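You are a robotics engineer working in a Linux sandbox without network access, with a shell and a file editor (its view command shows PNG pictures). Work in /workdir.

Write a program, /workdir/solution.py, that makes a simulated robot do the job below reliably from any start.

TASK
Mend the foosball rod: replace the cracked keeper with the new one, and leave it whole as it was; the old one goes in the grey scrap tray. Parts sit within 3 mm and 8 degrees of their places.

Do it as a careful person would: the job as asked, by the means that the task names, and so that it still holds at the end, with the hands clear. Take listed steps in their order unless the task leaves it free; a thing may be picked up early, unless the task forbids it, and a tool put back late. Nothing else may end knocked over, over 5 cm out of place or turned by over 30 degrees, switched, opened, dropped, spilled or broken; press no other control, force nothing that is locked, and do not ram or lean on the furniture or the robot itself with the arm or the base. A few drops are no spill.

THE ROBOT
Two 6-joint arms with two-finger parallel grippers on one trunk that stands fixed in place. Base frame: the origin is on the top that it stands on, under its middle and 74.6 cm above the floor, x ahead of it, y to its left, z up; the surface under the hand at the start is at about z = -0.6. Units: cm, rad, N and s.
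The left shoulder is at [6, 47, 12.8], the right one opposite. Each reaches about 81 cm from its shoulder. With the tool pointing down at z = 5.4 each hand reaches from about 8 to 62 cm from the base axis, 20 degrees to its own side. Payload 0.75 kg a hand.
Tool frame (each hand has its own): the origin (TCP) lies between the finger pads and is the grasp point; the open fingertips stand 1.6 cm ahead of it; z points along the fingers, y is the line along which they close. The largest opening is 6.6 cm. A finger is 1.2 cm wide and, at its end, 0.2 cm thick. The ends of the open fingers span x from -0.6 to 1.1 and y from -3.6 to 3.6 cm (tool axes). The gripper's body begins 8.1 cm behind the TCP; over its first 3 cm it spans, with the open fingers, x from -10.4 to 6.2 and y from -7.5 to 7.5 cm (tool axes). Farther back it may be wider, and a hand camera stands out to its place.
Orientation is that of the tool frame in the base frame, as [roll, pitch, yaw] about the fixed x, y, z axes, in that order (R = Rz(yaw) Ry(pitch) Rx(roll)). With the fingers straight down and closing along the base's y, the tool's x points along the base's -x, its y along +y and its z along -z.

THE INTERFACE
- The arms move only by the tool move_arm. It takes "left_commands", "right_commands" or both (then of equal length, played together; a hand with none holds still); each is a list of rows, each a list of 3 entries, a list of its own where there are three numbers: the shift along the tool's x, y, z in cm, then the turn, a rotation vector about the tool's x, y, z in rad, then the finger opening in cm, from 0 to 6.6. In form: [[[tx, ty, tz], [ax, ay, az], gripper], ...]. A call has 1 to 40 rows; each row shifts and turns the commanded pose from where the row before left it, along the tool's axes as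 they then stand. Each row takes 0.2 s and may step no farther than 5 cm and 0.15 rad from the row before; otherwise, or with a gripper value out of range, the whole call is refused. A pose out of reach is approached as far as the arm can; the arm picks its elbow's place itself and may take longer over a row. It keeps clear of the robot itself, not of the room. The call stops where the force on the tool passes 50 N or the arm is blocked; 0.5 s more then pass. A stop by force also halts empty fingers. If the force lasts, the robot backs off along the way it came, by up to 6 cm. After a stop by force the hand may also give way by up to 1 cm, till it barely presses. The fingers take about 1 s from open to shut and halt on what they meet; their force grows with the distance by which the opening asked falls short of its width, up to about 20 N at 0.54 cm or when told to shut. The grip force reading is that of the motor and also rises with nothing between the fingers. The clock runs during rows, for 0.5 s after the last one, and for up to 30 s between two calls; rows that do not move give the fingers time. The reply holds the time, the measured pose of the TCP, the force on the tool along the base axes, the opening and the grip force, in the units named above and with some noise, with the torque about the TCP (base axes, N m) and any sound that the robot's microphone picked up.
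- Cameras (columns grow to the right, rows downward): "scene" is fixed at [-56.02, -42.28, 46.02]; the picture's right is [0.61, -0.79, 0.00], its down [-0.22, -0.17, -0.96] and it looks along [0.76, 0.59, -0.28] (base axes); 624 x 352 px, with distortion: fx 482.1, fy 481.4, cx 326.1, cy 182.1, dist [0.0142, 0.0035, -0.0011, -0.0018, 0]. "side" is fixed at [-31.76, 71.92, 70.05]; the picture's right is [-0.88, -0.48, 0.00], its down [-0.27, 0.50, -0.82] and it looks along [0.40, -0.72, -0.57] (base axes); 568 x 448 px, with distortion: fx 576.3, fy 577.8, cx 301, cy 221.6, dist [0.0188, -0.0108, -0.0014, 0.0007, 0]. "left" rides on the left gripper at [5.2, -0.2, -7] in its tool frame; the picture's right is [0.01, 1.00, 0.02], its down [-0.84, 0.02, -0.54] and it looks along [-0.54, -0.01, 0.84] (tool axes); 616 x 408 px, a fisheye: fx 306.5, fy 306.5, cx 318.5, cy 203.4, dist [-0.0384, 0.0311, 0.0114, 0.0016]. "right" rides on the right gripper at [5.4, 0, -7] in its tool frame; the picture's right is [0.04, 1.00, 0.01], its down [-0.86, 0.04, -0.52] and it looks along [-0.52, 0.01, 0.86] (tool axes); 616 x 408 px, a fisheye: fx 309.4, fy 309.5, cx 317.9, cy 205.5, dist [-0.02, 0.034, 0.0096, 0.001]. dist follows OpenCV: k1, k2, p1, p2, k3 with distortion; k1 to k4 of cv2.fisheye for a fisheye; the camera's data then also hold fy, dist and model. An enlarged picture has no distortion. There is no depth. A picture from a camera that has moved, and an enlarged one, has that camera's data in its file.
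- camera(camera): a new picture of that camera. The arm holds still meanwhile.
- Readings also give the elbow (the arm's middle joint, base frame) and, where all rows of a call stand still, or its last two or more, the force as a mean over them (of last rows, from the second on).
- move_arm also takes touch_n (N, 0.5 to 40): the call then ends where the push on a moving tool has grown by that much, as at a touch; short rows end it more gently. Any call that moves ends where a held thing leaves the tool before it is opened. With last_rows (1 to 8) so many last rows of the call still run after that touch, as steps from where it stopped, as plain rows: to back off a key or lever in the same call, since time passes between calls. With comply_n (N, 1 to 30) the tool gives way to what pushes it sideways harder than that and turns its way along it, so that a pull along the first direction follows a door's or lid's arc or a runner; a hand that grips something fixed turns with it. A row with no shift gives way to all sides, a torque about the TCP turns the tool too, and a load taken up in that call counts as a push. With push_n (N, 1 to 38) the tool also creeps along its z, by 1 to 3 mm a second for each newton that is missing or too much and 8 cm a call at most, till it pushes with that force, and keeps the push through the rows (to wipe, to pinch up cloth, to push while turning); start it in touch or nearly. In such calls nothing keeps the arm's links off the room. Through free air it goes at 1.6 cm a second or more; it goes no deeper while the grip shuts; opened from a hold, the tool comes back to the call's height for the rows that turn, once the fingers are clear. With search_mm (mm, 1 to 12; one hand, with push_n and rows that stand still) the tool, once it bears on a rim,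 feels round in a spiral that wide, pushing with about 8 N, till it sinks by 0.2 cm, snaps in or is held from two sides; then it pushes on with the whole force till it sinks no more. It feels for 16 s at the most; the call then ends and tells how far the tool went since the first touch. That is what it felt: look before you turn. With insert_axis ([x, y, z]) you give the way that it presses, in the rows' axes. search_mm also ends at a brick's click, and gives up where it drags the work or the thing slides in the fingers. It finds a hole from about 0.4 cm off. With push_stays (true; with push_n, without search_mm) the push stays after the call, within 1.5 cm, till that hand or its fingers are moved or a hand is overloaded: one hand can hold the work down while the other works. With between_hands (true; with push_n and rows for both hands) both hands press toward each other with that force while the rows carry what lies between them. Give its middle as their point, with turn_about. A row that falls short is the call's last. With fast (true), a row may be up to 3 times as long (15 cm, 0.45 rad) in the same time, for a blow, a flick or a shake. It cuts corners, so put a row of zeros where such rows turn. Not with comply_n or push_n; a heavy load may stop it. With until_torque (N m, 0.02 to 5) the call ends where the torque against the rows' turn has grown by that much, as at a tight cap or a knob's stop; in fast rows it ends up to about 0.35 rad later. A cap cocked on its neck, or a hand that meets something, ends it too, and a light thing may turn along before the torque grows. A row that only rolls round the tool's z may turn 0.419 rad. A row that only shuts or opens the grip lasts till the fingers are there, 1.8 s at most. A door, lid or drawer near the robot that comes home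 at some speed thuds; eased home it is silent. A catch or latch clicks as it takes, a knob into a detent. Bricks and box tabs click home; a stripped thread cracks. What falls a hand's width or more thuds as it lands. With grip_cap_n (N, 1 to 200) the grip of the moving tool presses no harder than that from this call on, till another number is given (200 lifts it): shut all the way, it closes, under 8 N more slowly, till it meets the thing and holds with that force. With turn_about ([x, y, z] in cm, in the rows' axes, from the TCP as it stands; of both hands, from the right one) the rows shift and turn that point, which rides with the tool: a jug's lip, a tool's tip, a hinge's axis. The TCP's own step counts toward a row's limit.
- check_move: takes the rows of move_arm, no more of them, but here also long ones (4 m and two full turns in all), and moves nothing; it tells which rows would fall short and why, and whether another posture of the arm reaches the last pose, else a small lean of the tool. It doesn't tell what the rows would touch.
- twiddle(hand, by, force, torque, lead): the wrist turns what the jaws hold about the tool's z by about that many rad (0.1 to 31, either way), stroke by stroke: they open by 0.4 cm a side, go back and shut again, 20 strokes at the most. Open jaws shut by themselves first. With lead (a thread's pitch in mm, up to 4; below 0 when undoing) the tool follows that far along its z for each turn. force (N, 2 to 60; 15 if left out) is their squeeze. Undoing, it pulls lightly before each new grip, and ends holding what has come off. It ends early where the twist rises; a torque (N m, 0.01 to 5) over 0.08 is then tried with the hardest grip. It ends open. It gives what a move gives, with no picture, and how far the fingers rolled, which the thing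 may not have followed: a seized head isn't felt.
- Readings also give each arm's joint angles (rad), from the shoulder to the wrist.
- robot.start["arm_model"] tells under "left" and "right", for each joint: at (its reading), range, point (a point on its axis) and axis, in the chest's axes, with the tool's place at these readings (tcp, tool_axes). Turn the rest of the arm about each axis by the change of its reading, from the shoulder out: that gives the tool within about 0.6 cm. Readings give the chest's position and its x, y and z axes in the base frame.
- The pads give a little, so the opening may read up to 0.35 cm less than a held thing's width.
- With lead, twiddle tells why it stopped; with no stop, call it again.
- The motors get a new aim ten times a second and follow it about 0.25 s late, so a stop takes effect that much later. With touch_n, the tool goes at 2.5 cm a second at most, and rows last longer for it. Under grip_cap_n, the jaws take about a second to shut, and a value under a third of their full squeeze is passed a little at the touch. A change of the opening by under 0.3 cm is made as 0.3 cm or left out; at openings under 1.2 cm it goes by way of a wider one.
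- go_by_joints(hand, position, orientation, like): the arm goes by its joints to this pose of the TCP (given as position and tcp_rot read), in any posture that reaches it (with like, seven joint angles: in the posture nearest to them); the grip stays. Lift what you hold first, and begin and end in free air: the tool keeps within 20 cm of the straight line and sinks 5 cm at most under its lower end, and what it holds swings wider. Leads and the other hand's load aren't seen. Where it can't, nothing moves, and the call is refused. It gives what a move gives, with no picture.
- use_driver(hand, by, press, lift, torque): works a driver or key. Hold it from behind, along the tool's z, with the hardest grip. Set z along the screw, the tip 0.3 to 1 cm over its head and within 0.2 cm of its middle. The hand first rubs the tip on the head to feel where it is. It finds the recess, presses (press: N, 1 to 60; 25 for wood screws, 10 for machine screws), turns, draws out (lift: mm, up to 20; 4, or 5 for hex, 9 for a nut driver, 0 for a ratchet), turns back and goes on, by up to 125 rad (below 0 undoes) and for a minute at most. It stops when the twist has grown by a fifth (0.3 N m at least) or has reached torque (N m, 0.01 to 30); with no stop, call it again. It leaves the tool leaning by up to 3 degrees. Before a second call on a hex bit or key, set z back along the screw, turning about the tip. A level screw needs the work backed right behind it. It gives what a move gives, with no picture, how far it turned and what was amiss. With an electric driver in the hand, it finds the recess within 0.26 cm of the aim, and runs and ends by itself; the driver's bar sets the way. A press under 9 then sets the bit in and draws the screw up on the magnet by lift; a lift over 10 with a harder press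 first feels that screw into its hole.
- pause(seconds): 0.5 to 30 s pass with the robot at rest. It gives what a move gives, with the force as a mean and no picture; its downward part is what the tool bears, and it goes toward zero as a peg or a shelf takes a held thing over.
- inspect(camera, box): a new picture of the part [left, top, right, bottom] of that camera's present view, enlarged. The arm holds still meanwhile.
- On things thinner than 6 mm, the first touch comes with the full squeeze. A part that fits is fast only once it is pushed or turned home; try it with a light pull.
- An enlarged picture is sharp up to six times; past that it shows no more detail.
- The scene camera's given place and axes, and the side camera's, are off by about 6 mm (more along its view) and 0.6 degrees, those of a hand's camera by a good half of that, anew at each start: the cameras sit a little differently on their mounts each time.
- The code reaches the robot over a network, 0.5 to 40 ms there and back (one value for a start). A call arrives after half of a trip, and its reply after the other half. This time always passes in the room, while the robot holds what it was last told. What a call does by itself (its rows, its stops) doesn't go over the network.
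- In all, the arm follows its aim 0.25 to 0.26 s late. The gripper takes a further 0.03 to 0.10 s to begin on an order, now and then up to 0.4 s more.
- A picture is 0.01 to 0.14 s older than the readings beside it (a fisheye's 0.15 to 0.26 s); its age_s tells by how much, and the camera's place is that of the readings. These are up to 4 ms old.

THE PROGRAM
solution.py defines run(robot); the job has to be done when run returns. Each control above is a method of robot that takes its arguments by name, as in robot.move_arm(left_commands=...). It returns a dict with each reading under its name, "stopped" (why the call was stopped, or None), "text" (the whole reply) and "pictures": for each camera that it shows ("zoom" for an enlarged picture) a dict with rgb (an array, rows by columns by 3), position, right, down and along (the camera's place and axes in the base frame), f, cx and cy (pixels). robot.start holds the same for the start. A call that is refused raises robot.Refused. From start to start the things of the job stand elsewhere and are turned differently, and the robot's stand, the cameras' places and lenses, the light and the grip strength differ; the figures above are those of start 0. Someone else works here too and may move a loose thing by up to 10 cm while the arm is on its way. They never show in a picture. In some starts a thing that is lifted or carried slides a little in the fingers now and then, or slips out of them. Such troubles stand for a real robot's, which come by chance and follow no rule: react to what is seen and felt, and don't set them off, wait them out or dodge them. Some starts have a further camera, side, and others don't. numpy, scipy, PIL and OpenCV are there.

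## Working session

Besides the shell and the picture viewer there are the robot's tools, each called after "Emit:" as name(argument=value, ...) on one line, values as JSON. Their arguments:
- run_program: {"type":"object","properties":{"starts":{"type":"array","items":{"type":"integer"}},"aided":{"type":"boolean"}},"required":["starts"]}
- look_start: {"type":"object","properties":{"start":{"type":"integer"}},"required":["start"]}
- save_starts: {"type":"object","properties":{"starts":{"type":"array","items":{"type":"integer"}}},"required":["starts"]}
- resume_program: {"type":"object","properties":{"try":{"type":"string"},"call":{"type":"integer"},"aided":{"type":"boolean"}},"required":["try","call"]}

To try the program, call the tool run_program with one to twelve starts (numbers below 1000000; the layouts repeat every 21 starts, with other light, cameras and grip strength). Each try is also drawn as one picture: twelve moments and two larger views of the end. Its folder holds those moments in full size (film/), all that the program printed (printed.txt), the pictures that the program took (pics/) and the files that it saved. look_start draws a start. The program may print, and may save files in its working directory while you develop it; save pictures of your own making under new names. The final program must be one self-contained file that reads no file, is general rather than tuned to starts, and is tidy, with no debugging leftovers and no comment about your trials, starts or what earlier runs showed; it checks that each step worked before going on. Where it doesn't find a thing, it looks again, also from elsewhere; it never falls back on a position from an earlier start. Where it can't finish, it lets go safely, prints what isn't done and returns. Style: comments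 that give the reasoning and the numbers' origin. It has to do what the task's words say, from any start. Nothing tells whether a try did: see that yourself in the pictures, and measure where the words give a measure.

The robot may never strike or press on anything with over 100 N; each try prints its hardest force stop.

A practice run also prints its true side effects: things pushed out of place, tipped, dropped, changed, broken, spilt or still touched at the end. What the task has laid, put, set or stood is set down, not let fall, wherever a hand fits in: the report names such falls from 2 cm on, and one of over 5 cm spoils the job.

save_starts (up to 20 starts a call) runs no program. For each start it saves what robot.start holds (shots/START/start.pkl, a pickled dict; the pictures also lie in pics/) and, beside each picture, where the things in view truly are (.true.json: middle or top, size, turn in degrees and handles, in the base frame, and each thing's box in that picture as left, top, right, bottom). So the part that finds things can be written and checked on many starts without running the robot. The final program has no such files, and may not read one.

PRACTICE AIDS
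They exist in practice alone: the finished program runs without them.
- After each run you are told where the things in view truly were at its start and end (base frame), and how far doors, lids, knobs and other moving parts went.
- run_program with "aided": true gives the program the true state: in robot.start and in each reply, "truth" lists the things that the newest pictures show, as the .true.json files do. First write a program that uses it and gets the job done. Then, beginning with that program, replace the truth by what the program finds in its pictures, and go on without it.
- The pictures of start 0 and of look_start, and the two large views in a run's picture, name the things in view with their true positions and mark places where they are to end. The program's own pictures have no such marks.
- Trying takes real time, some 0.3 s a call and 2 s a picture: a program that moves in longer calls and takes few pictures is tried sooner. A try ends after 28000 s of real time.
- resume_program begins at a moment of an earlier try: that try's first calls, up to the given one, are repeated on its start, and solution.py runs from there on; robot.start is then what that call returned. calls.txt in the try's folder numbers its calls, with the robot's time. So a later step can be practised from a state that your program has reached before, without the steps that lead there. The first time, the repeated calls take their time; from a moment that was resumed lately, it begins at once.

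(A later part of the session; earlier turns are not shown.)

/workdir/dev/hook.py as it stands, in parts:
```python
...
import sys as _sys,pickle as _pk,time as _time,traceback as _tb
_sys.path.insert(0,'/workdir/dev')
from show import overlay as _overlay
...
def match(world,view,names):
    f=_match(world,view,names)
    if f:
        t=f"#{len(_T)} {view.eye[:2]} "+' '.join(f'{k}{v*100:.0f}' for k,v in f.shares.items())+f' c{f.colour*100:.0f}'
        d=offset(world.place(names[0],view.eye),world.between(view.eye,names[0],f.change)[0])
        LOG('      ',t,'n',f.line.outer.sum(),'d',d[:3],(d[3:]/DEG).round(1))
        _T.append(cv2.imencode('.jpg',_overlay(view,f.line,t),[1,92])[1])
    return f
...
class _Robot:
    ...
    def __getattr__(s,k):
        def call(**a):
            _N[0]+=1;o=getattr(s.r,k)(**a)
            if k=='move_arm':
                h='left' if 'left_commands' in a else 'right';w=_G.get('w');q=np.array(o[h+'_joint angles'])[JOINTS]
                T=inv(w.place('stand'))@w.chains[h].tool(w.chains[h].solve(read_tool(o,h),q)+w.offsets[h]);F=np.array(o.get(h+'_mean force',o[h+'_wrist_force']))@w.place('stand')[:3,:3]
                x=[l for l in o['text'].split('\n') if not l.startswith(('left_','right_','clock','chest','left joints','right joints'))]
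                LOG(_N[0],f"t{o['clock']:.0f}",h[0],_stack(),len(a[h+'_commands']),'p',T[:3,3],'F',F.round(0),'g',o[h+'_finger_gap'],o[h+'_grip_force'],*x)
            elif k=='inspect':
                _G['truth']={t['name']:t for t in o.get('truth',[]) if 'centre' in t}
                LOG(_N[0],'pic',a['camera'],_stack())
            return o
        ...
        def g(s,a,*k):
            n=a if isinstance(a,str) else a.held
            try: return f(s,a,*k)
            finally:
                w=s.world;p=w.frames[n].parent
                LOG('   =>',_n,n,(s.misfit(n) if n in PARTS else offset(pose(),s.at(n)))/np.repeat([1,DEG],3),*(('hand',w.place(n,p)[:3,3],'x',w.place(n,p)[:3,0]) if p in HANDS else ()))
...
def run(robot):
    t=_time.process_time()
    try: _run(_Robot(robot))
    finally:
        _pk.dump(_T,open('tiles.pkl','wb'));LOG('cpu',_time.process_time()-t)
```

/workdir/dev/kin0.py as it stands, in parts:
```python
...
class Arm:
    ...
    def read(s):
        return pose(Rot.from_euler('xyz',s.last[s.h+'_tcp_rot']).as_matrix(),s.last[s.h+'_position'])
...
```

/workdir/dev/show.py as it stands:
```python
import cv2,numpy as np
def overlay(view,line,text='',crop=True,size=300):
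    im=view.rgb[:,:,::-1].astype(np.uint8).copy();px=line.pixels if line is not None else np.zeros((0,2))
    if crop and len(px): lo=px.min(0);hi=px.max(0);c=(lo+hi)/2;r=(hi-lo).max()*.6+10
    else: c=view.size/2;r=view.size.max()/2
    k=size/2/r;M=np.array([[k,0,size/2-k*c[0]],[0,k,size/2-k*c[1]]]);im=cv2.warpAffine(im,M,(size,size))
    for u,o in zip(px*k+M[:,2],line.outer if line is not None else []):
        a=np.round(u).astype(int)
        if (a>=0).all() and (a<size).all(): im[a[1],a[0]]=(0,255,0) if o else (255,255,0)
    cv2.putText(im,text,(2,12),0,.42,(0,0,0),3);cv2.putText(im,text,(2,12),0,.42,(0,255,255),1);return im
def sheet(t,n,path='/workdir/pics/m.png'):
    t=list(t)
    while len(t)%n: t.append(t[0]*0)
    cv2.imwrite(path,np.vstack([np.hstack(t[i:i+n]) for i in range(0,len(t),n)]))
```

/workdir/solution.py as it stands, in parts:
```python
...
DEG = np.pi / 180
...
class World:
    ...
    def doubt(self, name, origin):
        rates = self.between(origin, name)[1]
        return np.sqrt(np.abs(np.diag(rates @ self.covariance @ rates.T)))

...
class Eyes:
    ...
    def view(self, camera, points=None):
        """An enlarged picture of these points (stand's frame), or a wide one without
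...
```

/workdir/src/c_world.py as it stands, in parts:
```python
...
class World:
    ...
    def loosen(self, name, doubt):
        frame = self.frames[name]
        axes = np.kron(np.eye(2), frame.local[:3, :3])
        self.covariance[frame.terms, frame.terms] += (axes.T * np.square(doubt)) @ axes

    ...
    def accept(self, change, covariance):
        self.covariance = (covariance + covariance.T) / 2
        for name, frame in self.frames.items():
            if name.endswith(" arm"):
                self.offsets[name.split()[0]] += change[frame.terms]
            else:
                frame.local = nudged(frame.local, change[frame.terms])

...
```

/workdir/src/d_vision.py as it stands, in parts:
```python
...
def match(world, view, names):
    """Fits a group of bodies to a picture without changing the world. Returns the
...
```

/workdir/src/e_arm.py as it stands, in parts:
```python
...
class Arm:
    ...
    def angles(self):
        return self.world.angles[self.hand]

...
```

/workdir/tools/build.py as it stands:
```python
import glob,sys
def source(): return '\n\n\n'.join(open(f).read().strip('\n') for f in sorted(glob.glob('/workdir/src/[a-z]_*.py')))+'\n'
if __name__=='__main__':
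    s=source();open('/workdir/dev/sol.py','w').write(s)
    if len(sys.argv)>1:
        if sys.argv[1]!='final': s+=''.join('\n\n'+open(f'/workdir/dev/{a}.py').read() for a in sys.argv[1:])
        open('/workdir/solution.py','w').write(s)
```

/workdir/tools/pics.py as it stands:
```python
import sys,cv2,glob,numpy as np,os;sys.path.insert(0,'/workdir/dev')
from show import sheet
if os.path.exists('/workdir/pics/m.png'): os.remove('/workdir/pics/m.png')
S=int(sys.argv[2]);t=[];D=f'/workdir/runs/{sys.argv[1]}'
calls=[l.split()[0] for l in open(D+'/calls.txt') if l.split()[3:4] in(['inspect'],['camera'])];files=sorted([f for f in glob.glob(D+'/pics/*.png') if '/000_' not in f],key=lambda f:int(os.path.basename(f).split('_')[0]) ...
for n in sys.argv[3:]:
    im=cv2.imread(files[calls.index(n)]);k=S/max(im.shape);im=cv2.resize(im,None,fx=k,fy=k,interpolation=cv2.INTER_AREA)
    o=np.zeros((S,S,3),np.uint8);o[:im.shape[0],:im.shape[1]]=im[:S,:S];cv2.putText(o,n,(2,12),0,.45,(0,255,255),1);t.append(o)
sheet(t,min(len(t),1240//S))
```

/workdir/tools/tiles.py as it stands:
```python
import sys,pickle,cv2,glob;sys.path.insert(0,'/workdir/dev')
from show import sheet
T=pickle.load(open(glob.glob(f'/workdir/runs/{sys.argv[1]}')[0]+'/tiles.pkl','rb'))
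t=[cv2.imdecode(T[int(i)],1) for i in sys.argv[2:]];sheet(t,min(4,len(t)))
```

```bash
cd /workdir; grep -v "pic \|  #" runs/010_start15/log.txt | cut -c1-170 | sed 's/remove_//; s/take_off>//' | tail -n +8; tail -12 runs/010_start15/log.txt; wc -l src/*
```

```text
41 t31 r bumper>take>settle 2 p [12.31  0.02  0.43] F [-7.  1. -1.] g 4.79 0.0
43 t32 r bumper>take>settle 2 p [12.3   0.01  0.65] F [-3.  0. -2.] g 4.79 0.2
44 t33 r bumper>take>settle 2 p [12.25 -0.06  0.69] F [-2.  0.  3.] g 4.79 0.1
45 t34 r bumper>take>settle 2 p [12.37  0.1   0.51] F [ 2. -0.  2.] g 4.79 0.1
46 t36 r bumper>take>grip 4 p [12.44 -0.02  0.45] F [ 2. -2.  6.] g 3.03 30.3
   => check_hold bumper [ 0.01  0.01  0.02 -0.22 -0.38 -0.01] hand [ 0.09 -0.    0.42] x [ 1. -0.  0.]
48 t37 r bumper>slide 4 p [12.46 -0.04  0.45] F [-18.   1.   6.] g 3.03 30.3
49 t39 r bumper>slide 4 p [13.55  0.03  0.36] F [-9. -0.  5.] g 3.03 29.7 heard: pop
50 t40 r bumper>slide 4 p [14.65  0.18 -0.  ] F [-7.  2. -0.] g 3.03 29.3
51 t41 r bumper>slide 4 p [15.57  0.2  -0.15] F [-7.  2. -1.] g 3.03 29.7
52 t43 r bumper>slide>relax 6 p [15.59  0.3  -0.15] F [-5.  2.  0.] g 3.03 29.5
   => check_hold bumper [ 3.14  0.33 -0.57 -0.71 -0.   -0.1 ] hand [ 0.06 -0.01  0.38] x [ 1.   -0.    0.03]
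   => check_hold bumper [ 3.14  0.33 -0.55 -0.75 -0.1  -0.04] hand [ 0.07 -0.01  0.36] x [ 1.   -0.    0.03]
57 t51 r bumper>park>lower>carry>travel 33 p [27.69  9.83 -5.64] F [ 0. -0.  3.] g 3.03 30.2
   => check_hold bumper [  15.04    9.87   -5.96   -0.89   -1.16 -100.26] hand [ 0.07 -0.01  0.37] x [ 1.   -0.    0.03]
61 t52 r bumper>park>lower>steer>settle 3 p [27.62 10.12 -7.59] F [1. 2. 3.] g 3.03 30.2
62 t53 r bumper>park>lower>touch_down 3 p [27.63 10.07 -7.77] F [2. 1. 8.] g 3.03 29.5
63 t54 r bumper>park>lower>touch_down 3 p [27.63 10.08 -7.77] F [ 7. -3. 14.] g 3.03 30.0
64 t56 r bumper>park>lower>touch_down>relax 6 p [27.66 10.19 -7.77] F [ 1. -2.  1.] g 3.03 30.5
65 t58 r bumper>park>let_go>grip 4 p [27.17 10.29 -7.43] F [-6. -3.  5.] g 4.32 0.1
66 t60 r bumper>park>let_go 10 p [31.08  9.76 -1.47] F [-2.  1. -5.] g 4.52 0.1
   => let_go bumper [ 13.6   10.13  -7.73   0.34  -0.33 -99.73]
70 t67 r bumper>retire>travel 30 p [24.84 -0.46 14.55] F [-1.  1. -4.] g 4.52 0.0
71 t69 l pin>take>grip 4 p [-28.59  -5.71  13.83] F [6. 2. 4.] g 3.4 0.1
72 t76 l pin>take>travel 31 p [ 2.92 -5.87  5.9 ] F [-7.  1. -1.] g 3.4 0.1
74 t77 l pin>take>settle 4 p [ 1.58 -4.5   2.85] F [19. -1.  1.] g 3.4 0.2
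75 t78 l pin>take>settle 2 p [ 1.47 -4.33  3.69] F [18. -1.  1.] g 3.4 0.0
77 t80 l pin>take>settle 4 p [ 0.41 -2.96  1.34] F [20. -1.  3.] g 3.43 0.6
78 t81 l pin>take>settle 2 p [ 0.41 -2.95  1.33] F [-11.  -4.   1.] g 3.43 0.9
79 t82 l pin>take>settle 2 p [ 0.45 -2.94  1.29] F [-2. -7.  6.] g 3.37 0.0
80 t83 l pin>take>settle 2 p [ 0.48 -2.94  1.25] F [ 12. -11.  16.] g 3.33 0.3
81 t84 l pin>take>settle 2 p [ 0.45 -2.96  1.2 ] F [ -8. -12.  13.] g 3.37 0.0
82 t84 l pin>take>settle 2 p [ 0.45 -2.95  1.18] F [ -6. -12.  14.] g 3.37 0.1
83 t85 l pin>take>settle 2 p [ 0.44 -2.95  1.18] F [ -5. -14.  16.] g 3.33 0.1
85 t87 l pin>take>settle 2 p [ 0.45 -2.95  1.16] F [ -9. -16.  19.] g 3.3 0.1
86 t88 l pin>take>settle 2 p [ 0.47 -2.96  1.13] F [ -8. -19.  20.] g 3.3 0.1
87 t88 l pin>take>settle 2 p [ 0.46 -2.96  1.12] F [  1. -20.  26.] g 3.3 0.2
88 t89 l pin>take>settle 2 p [ 0.43 -3.    0.96] F [ -6. -21.  25.] g 3.3 0.1
89 t90 l pin>take>settle 2 p [ 0.43 -3.    0.94] F [-11. -23.  24.] g 3.3 0.2
90 t91 l pin>take>settle 2 p [ 0.42 -2.99  0.93] F [-10. -25.  24.] g 3.3 0.0
91 t92 l pin>take>settle 2 p [ 0.42 -3.    0.92] F [  5. -26.  27.] g 3.3 0.2
92 t94 l pin>take>grip 4 p [ 1.06 -3.02  0.31] F [ 12. -23.  21.] g 1.63 30.4
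   => check_hold pin [ 0.09  0.05 -1.21  5.1  11.12 -2.4 ] hand [0.94 0.02 1.77] x [ 0.94 -0.05 -0.33]
95 t96 l pin>slide 5 p [ 0.88 -2.48  0.62] F [  7. -18.  16.] g 1.6 30.0
96 t97 l pin>slide 4 p [ 0.92 -2.47  0.62] F [ 10. -14.  13.] g 1.63 30.4
97 t98 l pin>slide 4 p [ 0.95 -2.47  0.63] F [ 15. -10.  11.] g 1.63 29.5
98 t100 l pin>slide 4 p [ 1.01 -2.47  0.64] F [ 8. -7.  9.] g 1.63 29.7
99 t101 l pin>slide 4 p [ 1.05 -2.46  0.64] F [ 8. -3.  6.] g 1.63 30.0
100 t102 l pin>slide 4 p [ 1.07 -2.47  0.65] F [14.  1.  6.] g 1.63 30.6
101 t104 l pin>slide 4 p [ 1.16 -2.45  0.63] F [4. 6. 3.] g 1.6 29.9
102 t105 l pin>slide 4 p [ 1.18 -2.47  0.64] F [ 4. 10.  3.] g 1.6 29.8
103 t106 l pin>slide 4 p [ 1.19 -2.54  0.66] F [20. 14.  6.] g 1.6 30.1
104 t108 l pin>slide 4 p [ 1.25 -2.58  0.68] F [-1. 17.  2.] g 1.6 29.9
105 t109 l pin>slide 4 p [ 1.3  -2.71  0.71] F [ 2. 22.  1.] g 1.56 29.9
106 t110 l pin>slide 4 p [ 1.26 -2.9   0.73] F [ 3. 25.  0.] g 1.56 29.9
107 t111 l pin>slide 4 p [ 1.19 -3.3   0.72] F [13. 23.  2.] g 1.46 29.5 left hand out of reach, approached as far as the arm can: row 2 (row 2: the arm w
108 t114 l pin>slide>relax 6 p [ 1.17 -7.16  0.24] F [ 9. 16.  3.] g 0.0 23.6 stopped in row 6 (left hand): the held thing left the tool; the commanded po
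109 t116 l pin>check_hold>grip 4 p [ 1.15 -7.2   0.22] F [ 2. -0.  0.] g 4.01 0.0
   => check_hold pin [-2.32  0.    0.   -0.   -0.   90.  ]
cpu 12.137345889
100 t102 l remove_pin>take_off>slide 4 p [ 1.07 -2.47  0.65] F [14.  1.  6.] g 1.63 30.6
101 t104 l remove_pin>take_off>slide 4 p [ 1.16 -2.45  0.63] F [4. 6. 3.] g 1.6 29.9
102 t105 l remove_pin>take_off>slide 4 p [ 1.18 -2.47  0.64] F [ 4. 10.  3.] g 1.6 29.8
103 t106 l remove_pin>take_off>slide 4 p [ 1.19 -2.54  0.66] F [20. 14.  6.] g 1.6 30.1
104 t108 l remove_pin>take_off>slide 4 p [ 1.25 -2.58  0.68] F [-1. 17.  2.] g 1.6 29.9
105 t109 l remove_pin>take_off>slide 4 p [ 1.3  -2.71  0.71] F [ 2. 22.  1.] g 1.56 29.9
106 t110 l remove_pin>take_off>slide 4 p [ 1.26 -2.9   0.73] F [ 3. 25.  0.] g 1.56 29.9
107 t111 l remove_pin>take_off>slide 4 p [ 1.19 -3.3   0.72] F [13. 23.  2.] g 1.46 29.5 left hand out of reach, approached as far as the arm can: row 2 (row 2: the arm would meet the robot's body; short by 0.3 cm and 0.0 rad)
108 t114 l remove_pin>take_off>slide>relax 6 p [ 1.17 -7.16  0.24] F [ 9. 16.  3.] g 0.0 23.6 stopped in row 6 (left hand): the held thing left the tool; the commanded pose is now the measured one
109 t116 l remove_pin>take_off>check_hold>grip 4 p [ 1.15 -7.2   0.22] F [ 2. -0.  0.] g 4.01 0.0
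   => check_hold pin [-2.32  0.    0.   -0.   -0.   90.  ]
cpu 12.137345889
  169 src/a_geom.py
  118 src/b_things.py
  179 src/c_world.py
  230 src/d_vision.py
  220 src/e_arm.py
  116 src/f_eyes.py
  368 src/g_job.py
 1400 total
```

```bash
cd /workdir; ls runs/010_start15/film; python3 tools/pics.py 010_start15 410 76 84 93; sed -n '/^72 /,/^95 /p' runs/010_start15/log.txt | grep "pic \|#"
```

```text
00_0s.png
01_13s.png
02_19s.png
03_29s.png
04_41s.png
05_56s.png
06_67s.png
07_81s.png
08_92s.png
09_103s.png
10_109s.png
11_116s.png
73 pic left remove_pin>take_off>take
       #68 le stand23 old22 c43 n 249 d [ 0.27  0.32 -0.31] [-0.2 -0.3 -0.7]
       #69 le stand26 c48 n 129 d [-0.07  0.37  0.03] [-0.1  0.3 -0. ]
       #70 le pin22 c29 n 62 d [ 0.03  0.37 -0.27] [ 0.4  0.1 -0.6]
76 pic left remove_pin>take_off>take
       #71 le stand32 old12 c39 n 248 d [-0.12  0.08 -0.  ] [0.  0.5 0.2]
       #72 le stand28 c49 n 121 d [-0.02 -0.05  0.15] [0.1 0.1 0. ]
       #73 le pin37 c7 n 61 d [-0.72  0.03  0.09] [ 0.1 -0.4 -0.4]
84 pic left remove_pin>take_off>take
       #74 le stand26 old19 c38 n 247 d [-0.01  0.08 -0.02] [ 0.1 -0.1 -0. ]
       #75 le stand25 c55 n 102 d [0.03 0.01 0.08] [ 0.2 -0.2 -0.1]
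       #76 le pin37 c31 n 68 d [ 2.07  0.79 -0.29] [ 1.   1.9 -0.2]
93 pic left remove_pin>take_off>take>check_hold
       #77 le stand26 old18 c44 n 204 d [ 0.15 -0.17 -0.14] [ 0.2 -0.4 -0.6]
       #78 le pin37 c30 n 67 d [ 1.56  0.66 -0.89] [0.6 1.3 1. ]
94 pic left remove_pin>take_off>take>check_hold
       #79 le stand25 old15 c53 n 222 d [ 0.49 -0.7  -0.43] [ 0.6 -1.3 -1.1]
       #80 le pin77 c74 n 52 d [ 0.63  0.35 -1.53] [ 5.9 11.6 -2.5]
```

View /workdir/pics/m.png

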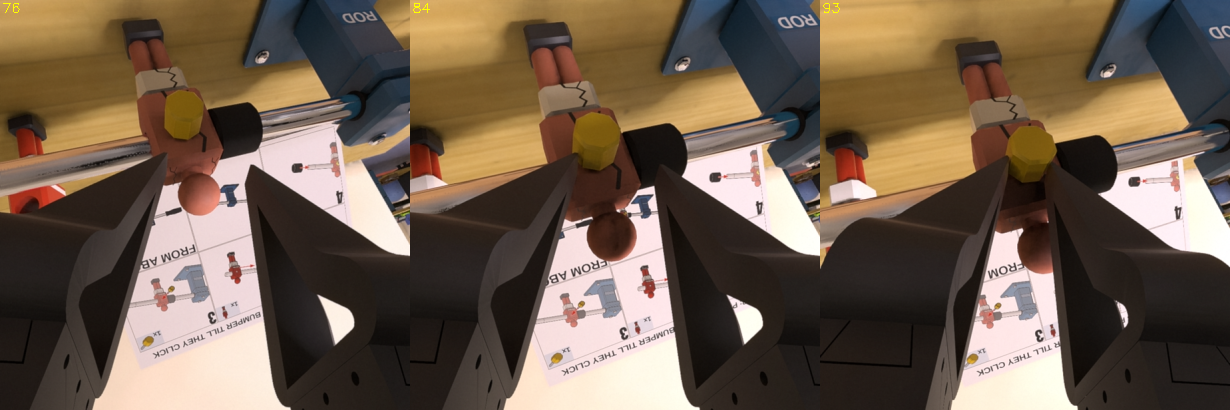

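```bash
cd /workdir; sed -n '1,/^41 /p' runs/010_start15/log.txt | cut -c1-130 | grep -v "pic "
```

```text
1 t7 l survey>retire>travel 31 p [13.94 27.13 14.54] F [ 3. -6.  4.] g 6.6 0.0
       #0 le left97 c92 n 107 d [-0.5   0.39  0.52] [-0.  -0.1 -0.1]
3 t13 r survey>retire>travel 27 p [ 15.95 -26.09  14.52] F [3. 5. 4.] g 6.6 0.1
       #1 ri right98 c89 n 114 d [ 0.03  0.07 -0.65] [ 0.1 -0.1 -0.1]
       #2 sc stand72 old96 pin100 bumper95 c85 n 314 d [-2.28  1.74 -1.16] [-0.4  0.1  1.2]
       #3 sc stand75 old99 pin100 bumper95 c79 n 301 d [-0.66  5.06 -1.14] [ -0.3   0.1 -13.8]
       #4 sc stand28 old27 pin26 bumper74 c33 n 245 d [0.51 2.85 0.19] [  0.3   0.4 -13.7]
       #5 sc stand74 old95 pin100 bumper97 c82 n 295 d [-1.53 -2.23 -1.2 ] [-0.5  0.  16.2]
       #6 sc stand51 old29 pin18 bumper31 c56 n 256 d [-0.94 -0.2  -0.69] [-0.1 -0.7 -0.9]
       #7 sc stand71 old96 pin100 bumper100 c89 n 303 d [-0.07  0.08 -0.04] [-0.1  0.   0. ]
       #8 sc stand74 old99 pin98 bumper95 c88 n 401 d [-0.03  0.04 -0.03] [-0.1 -0.   0. ]
       #9 si stand79 old98 pin100 bumper100 c86 n 234 d [-1.58  2.79 -0.38] [ 0.2  0.2 -0.7]
       #10 si stand75 old96 pin100 bumper98 c86 n 341 d [-0.01  0.05 -0.07] [-0.2 -0.2 -0.1]
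       #11 le stand64 pin96 c76 n 97 d [0.76 2.16 2.72] [ 1.2 -2.7 -0.4]
       #12 ri stand81 old98 pin94 bumper100 c78 n 219 d [-0.52  1.64  0.03] [2.4 0.4 1. ]
       #13 sc stand72 old97 pin100 bumper91 c85 n 196 d [-0.01  0.01 -0.  ] [0. 0. 0.]
       #14 sc new94 c87 n 105 d [-0.19 -0.31 -0.01] [-0.   0.1  9.9]
       #15 sc new32 c54 n 79 d [ 0.02 -0.23 -0.09] [ 5.2 -0.1  0. ]
       #16 sc new48 c63 n 76 d [-0.04 -0.2  -0.56] [-3.1  0.9 -0.1]
       #17 sc stand95 old97 pin100 bumper99 c88 n 283 d [-0.    0.01 -0.01] [-0. -0.  0.]
       #18 sc new94 c87 n 106 d [ 0. -0. -0.] [-0.  0.  0.]
       #19 si old100 bumper97 c88 n 170 d [-0.01  0.01 -0.02] [-0.  0.  0.]
       #20 si new96 c80 n 24 d [ 0.07  0.06 -0.07] [0.  0.1 0. ]
       #21 le stand61 pin93 c72 n 96 d [-0.01  0.    0.  ] [-0. -0. -0.]
       #22 le pin93 c65 n 28 d [-0. -0.  0.] [ 0. -0. -0.]
       #23 le tray68 c56 n 261 d [ 0.01 -0.15 -0.67] [ 0.1 -0.7  0.9]
       #24 le tray62 c74 n 252 d [-0.89  0.43  0.23] [-0.1 -0.6  0.8]
       #25 le tray82 c75 n 256 d [-0.41  0.16 -0.23] [ 0.3 -1.1  0.9]
       #26 le tray51 c46 n 272 d [ 0.28 -0.33 -0.22] [-0.7 -1.7  0.9]
       #27 le tray51 c52 n 281 d [ 0.44 -0.54  0.31] [-2.   0.7  0.3]
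       #28 le tray32 c50 n 264 d [ 0.06 -3.92 -0.32] [ 1.3 -0.2  2.1]
       #29 le tray57 c71 n 253 d [-0.67 -3.75  0.2 ] [ 0.2 -0.5  0.8]
       #30 le tray73 c74 n 256 d [-0.2  -3.97 -0.04] [ 0.6 -1.6  1. ]
       #31 le tray33 c35 n 280 d [ 0.43 -3.32 -0.17] [ 0.5 -1.5  1.2]
       #32 le tray36 c36 n 287 d [ 0.85 -3.13 -0.35] [ 0.3 -2.2  1.1]
       #33 le tray13 c79 n 195 d [ 1.38 -3.18 -0.03] [  0.   -0.1 -28.7]
       #34 le tray23 c94 n 194 d [-3.8   0.73  0.28] [ 0.5 -0.1 -2.4]
       #35 le tray27 c90 n 206 d [-2.84  0.18  0.19] [ 0.4  0.1 -1. ]
       #36 le tray12 c78 n 196 d [ 1.08 -2.65  0.06] [ -0.1   0.3 -28.7]
       #37 le tray12 c80 n 199 d [-0.03 -2.8   0.12] [  0.1   1.1 -22.2]
       #38 le tray30 c56 n 324 d [-0.08 -0.45 -0.06] [-0.2 -0.3  5.4]
       #39 le tray23 c65 n 314 d [-0.54  0.08  0.  ] [-0.6 -0.4  3.9]
       #40 le tray29 c73 n 320 d [-0.76 -0.07  0.05] [ 3.2 -0.4  5.3]
       #41 le tray26 c54 n 331 d [ 0.27 -0.65 -0.03] [ 0.  -0.1  5.4]
       #42 le tray27 c52 n 346 d [ 0.64 -0.85 -0.04] [ 0.2 -0.1  5.4]
       #43 le tray9 c85 n 176 d [-2.16 -0.28  0.1 ] [ -0.1   0.1 -37.7]
       #44 le tray21 c81 n 246 d [ 0.45  0.37 -0.04] [ 0.3  0.4 -1.2]
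       #45 le tray22 c84 n 246 d [ 1.33  0.09 -0.01] [ 0.3  0.5 -1.2]
       #46 le tray8 c84 n 180 d [-1.97  0.33  0.06] [  0.1  -0.1 -37. ]
       #47 le tray6 c83 n 180 d [-1.55  1.1   0.01] [  0.2  -0.5 -37.4]
34 t24 r remove_bumper>take_off>take>grip 4 p [24.91 -1.59 14.83] F [-3.  2.  0.] g 4.79 0.1
35 t27 r remove_bumper>take_off>take>travel 11 p [12.31  0.25  7.21] F [ 6. -1. -1.] g 4.79 0.0
       #48 ri stand78 old100 pin92 c71 n 160 d [-0.04 -0.04  0.21] [ 0.  -0.1 -0. ]
       #49 ri bumper96 c89 n 133 d [ 0.   -0.01 -0.01] [0.  0.1 0. ]
37 t28 r remove_bumper>take_off>take>settle 3 p [12.33 -0.17  4.03] F [-0.  0.  2.] g 4.79 0.2
       #50 ri stand83 old90 pin87 c73 n 174 d [ 0.01 -0.01 -0.03] [-0.  -0.1 -0. ]
       #51 ri bumper97 c92 n 128 d [-0.02 -0.   -0.01] [-0.  0.  0.]
39 t29 r remove_bumper>take_off>take>settle 4 p [12.25 -0.13  0.59] F [1. 0. 1.] g 4.79 0.1
40 t30 r remove_bumper>take_off>take>settle 2 p [12.32  0.02  0.38] F [-7.  2. -0.] g 4.79 0.0
41 t31 r remove_bumper>take_off>take>settle 2 p [12.31  0.02  0.43] F [-7.  1. -1.] g 4.79 0.0
```

```bash
cd /workdir; python3 tools/tiles.py 010_start15 7 9 11 68 25 23 48 12
```

```text
(no output)
```

View /workdir/pics/m.png

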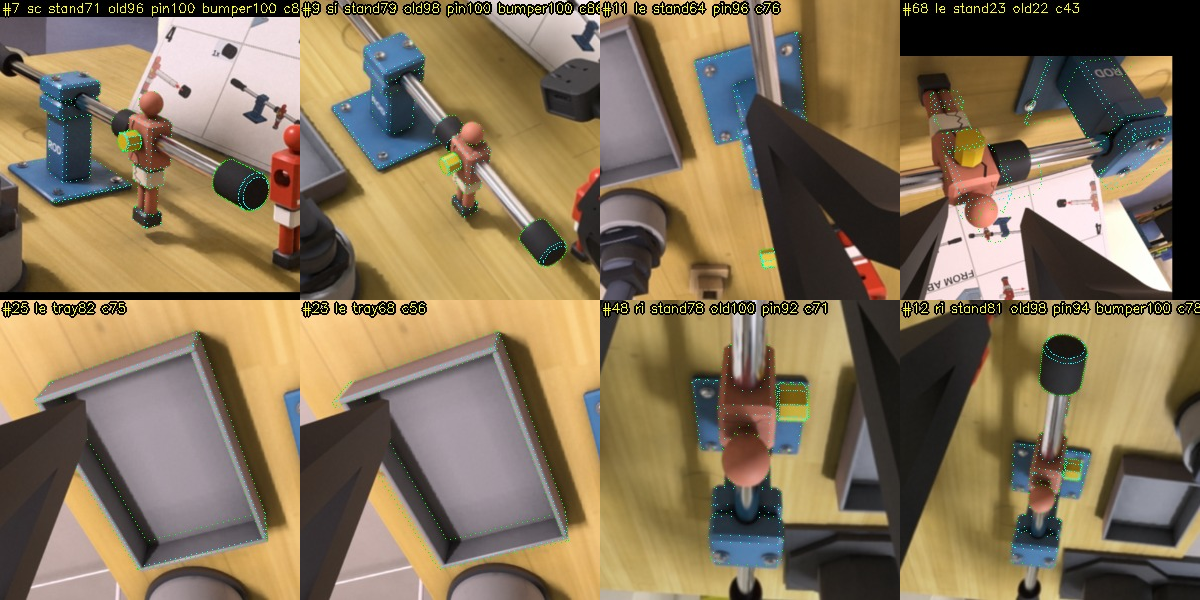

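```bash
cd /workdir; cat > tools/ed.py <<'E'
def sub(f,a,b,n=1):
    f='/workdir/'+f;s=open(f).read();assert s.count(a)>=1,(f,a);assert n==0 or s.count(a)==n,(f,a,s.count(a));open(f,'w').write(s.replace(a,b))
def cut(f,a,b,new):
    f='/workdir/'+f;s=open(f).read();i=s.index(a);j=s.index(b,i) if b else len(s);open(f,'w').write(s[:i]+new+s[j:])
E
python3 - <<'E'
import sys;sys.path.insert(0,'/workdir/tools');from ed import *
sub('dev/hook.py',"""_N[0]+=1;o=getattr(s.r,k)(**a)
""","""_N[0]+=1;o=getattr(s.r,k)(**a)
            _R.append((k,a,{**o,'pictures':{c:{x:y for x,y in p.items() if x!='rgb'} for c,p in o['pictures'].items()}}))
""")
sub('dev/hook.py',"_G={}","_G={};_R=[]")
sub('dev/hook.py',"_pk.dump(_T,open('tiles.pkl','wb'));","_pk.dump(_T,open('tiles.pkl','wb'));_pk.dump((robot.start,_R),open('replies.pkl','wb'));")
sub('dev/hook.py',"(d[3:]/DEG).round(1))","(d[3:]/DEG).round(1),'s',round(world.doubt(names[0],view.eye)[:3].max(),2))")
E
cat > dev/replay.py <<'E'
"""replay(run, upto) -> namespace of the program, job, with the state just after call `upto`"""
import pickle,glob,os,cv2,sys,numpy as np
class Stop(BaseException): pass
def replay(run,upto,own=True):
    D=f'/workdir/runs/{run}';start,R=pickle.load(open(D+'/replies.pkl','rb'))
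    files=iter(sorted([f for f in glob.glob(D+'/pics/*.png') if '/000_' not in f],key=lambda f:int(os.path.basename(f).split('_')[0])))
    class Rb:
        Refused=type('Refused',(Exception,),{});n=0
        def __getattr__(s,k):
            def call(**a):
                if s.n>=min(upto,len(R)): raise Stop
                kk,aa,o=R[s.n];s.n+=1
                if kk!=k: print('diverged at',s.n);raise Stop
                o={**o,'pictures':{c:{**p,'rgb':cv2.imread(next(files))[:,:,::-1].copy()} for c,p in o['pictures'].items()}}
                return o
            return call
    r=Rb();r.start=start;os.makedirs('/tmp/rp',exist_ok=True);os.chdir('/tmp/rp');g={'__name__':'sol'}
    exec(compile(open(D+'/solution.py' if own else '/workdir/solution.py').read(),'solution.py','exec'),g)
    init=g['Job'].__init__
    def i(s,robot): init(s,robot);g['job']=s
    g['Job'].__init__=i;vi=g['View'].__init__
    def v(s,*a): vi(s,*a);g['last_view']=s
    g['View'].__init__=v
    try: g['run'](r)
    except Stop: pass
    except g['Setback'] as e: print('setback',e)
    os.chdir('/workdir');g.pop('__name__');return g
E
python3 tools/build.py hook
```

```text
(no output)
```

Emit:
run_program(starts=[15], aided=true)

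```text
start 15: the program ran to its end; ended at 368 s after 318 calls; force stops 0; side effects: none; picture: runs/011_start15/film.png
truly, at the start (base frame, cm): new keeper middle [26.6, -12.2, 5.8], turned 6.0 degrees; yellow lock pin middle [18.0, -1.4, 9.3], turned -94.0 degrees; black end bumper middle [18.2, -14.0, 9.3], turned 86.0 degrees; cracked keeper middle [19.0, -1.5, 7.2], turned -94.0 degrees; leaflet middle [50.1, 7.6, 12.5], turned -88.0 degrees; figure holder middle [6.1, -18.2, 1.0], turned -109.0 degrees; grey scrap tray middle [4.9, 17.3, 0.9], turned -93.0 degrees
truly, at the end (base frame, cm): new keeper middle [18.9, -1.5, 7.2], turned -94.0 degrees; yellow lock pin middle [18.1, -1.4, 9.3], turned -94.0 degrees; black end bumper middle [18.2, -14.0, 9.3], turned 175.0 degrees; cracked keeper middle [5.2, 18.0, 1.4], turned 106.0 degrees; grey scrap tray top [4.9, 17.8, -0.4], turned -93.0 degrees; figure holder middle [6.1, -18.2, 1.0], turned -109.0 degrees; grey scrap tray middle [4.9, 17.8, 0.9], turned -93.0 degrees; leaflet middle [50.1, 7.6, 12.5], turned -88.0 degrees
```

```bash
cd /workdir; grep " le stand\| le pin" runs/011_start15/log.txt | head; python3 - <<'E'
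import sys;sys.path.insert(0,'/workdir/dev')
from replay import *
globals().update(replay('011_start15',73));w=job.world;v=last_view
print(v.eye,w.angles['left'],w.offsets['left']*1e3,w.offsets['right']*1e3)
w.loosen('left arm',[.03]*6);f=match(w,v,['stand','old','pin']);print(f.shares);w.accept(f.change,f.covariance);print(w.offsets['left']*1e3)
E
```

```text
       #11 le stand58 pin89 c80 n 101 d [0.01 0.53 2.93] [ 0.7 -2.9  0.3] s 2.4
       #12 le pin96 c66 n 30 d [1.05 0.54 2.39] [ 1.3 -2.7  0.1] s 2.4
       #23 le stand55 pin88 c82 n 96 d [-0.82 -0.02  0.48] [-0.4 -0.1  0.4] s 0.62
       #24 le pin96 c62 n 30 d [-0.05 -0.01  0.03] [0.  0.  0.1] s 0.62
       #70 le pin99 c86 n 67 d [ 0.32  0.51 -0.93] [-0.1  0.1 -0.7] s 0.65
       #71 le stand87 old97 c75 n 234 d [-0.12  0.02 -0.11] [-0.6 -0.6  0.1] s 0.12
       #72 le pin100 c77 n 64 d [ 0.01  0.01 -0.01] [ 0.   0.1 -0.1] s 0.04
       #73 le stand86 old96 c77 n 229 d [-0.01 -0.   -0.  ] [-0. -0. -0.] s 0.04
       #74 le pin90 c74 n 57 d [-0.01  0.03 -0.02] [0.4 0.6 0.3] s 0.13
       #75 le stand71 old95 c71 n 223 d [ 0.01  0.01 -0.02] [-0.  -0.1  0.1] s 0.04
scene eye [ 1.19 -0.48  1.99 -0.01  1.62 -0.9 ] [  1.89  30.8   40.45  -5.22 -28.11   2.36] [-6.57  8.74 -9.89 34.16 21.22 14.89]Traceback (most recent call last):
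  File "<stdin>", line 5, in <module>
AttributeError: 'NoneType' object has no attribute 'shares'
```

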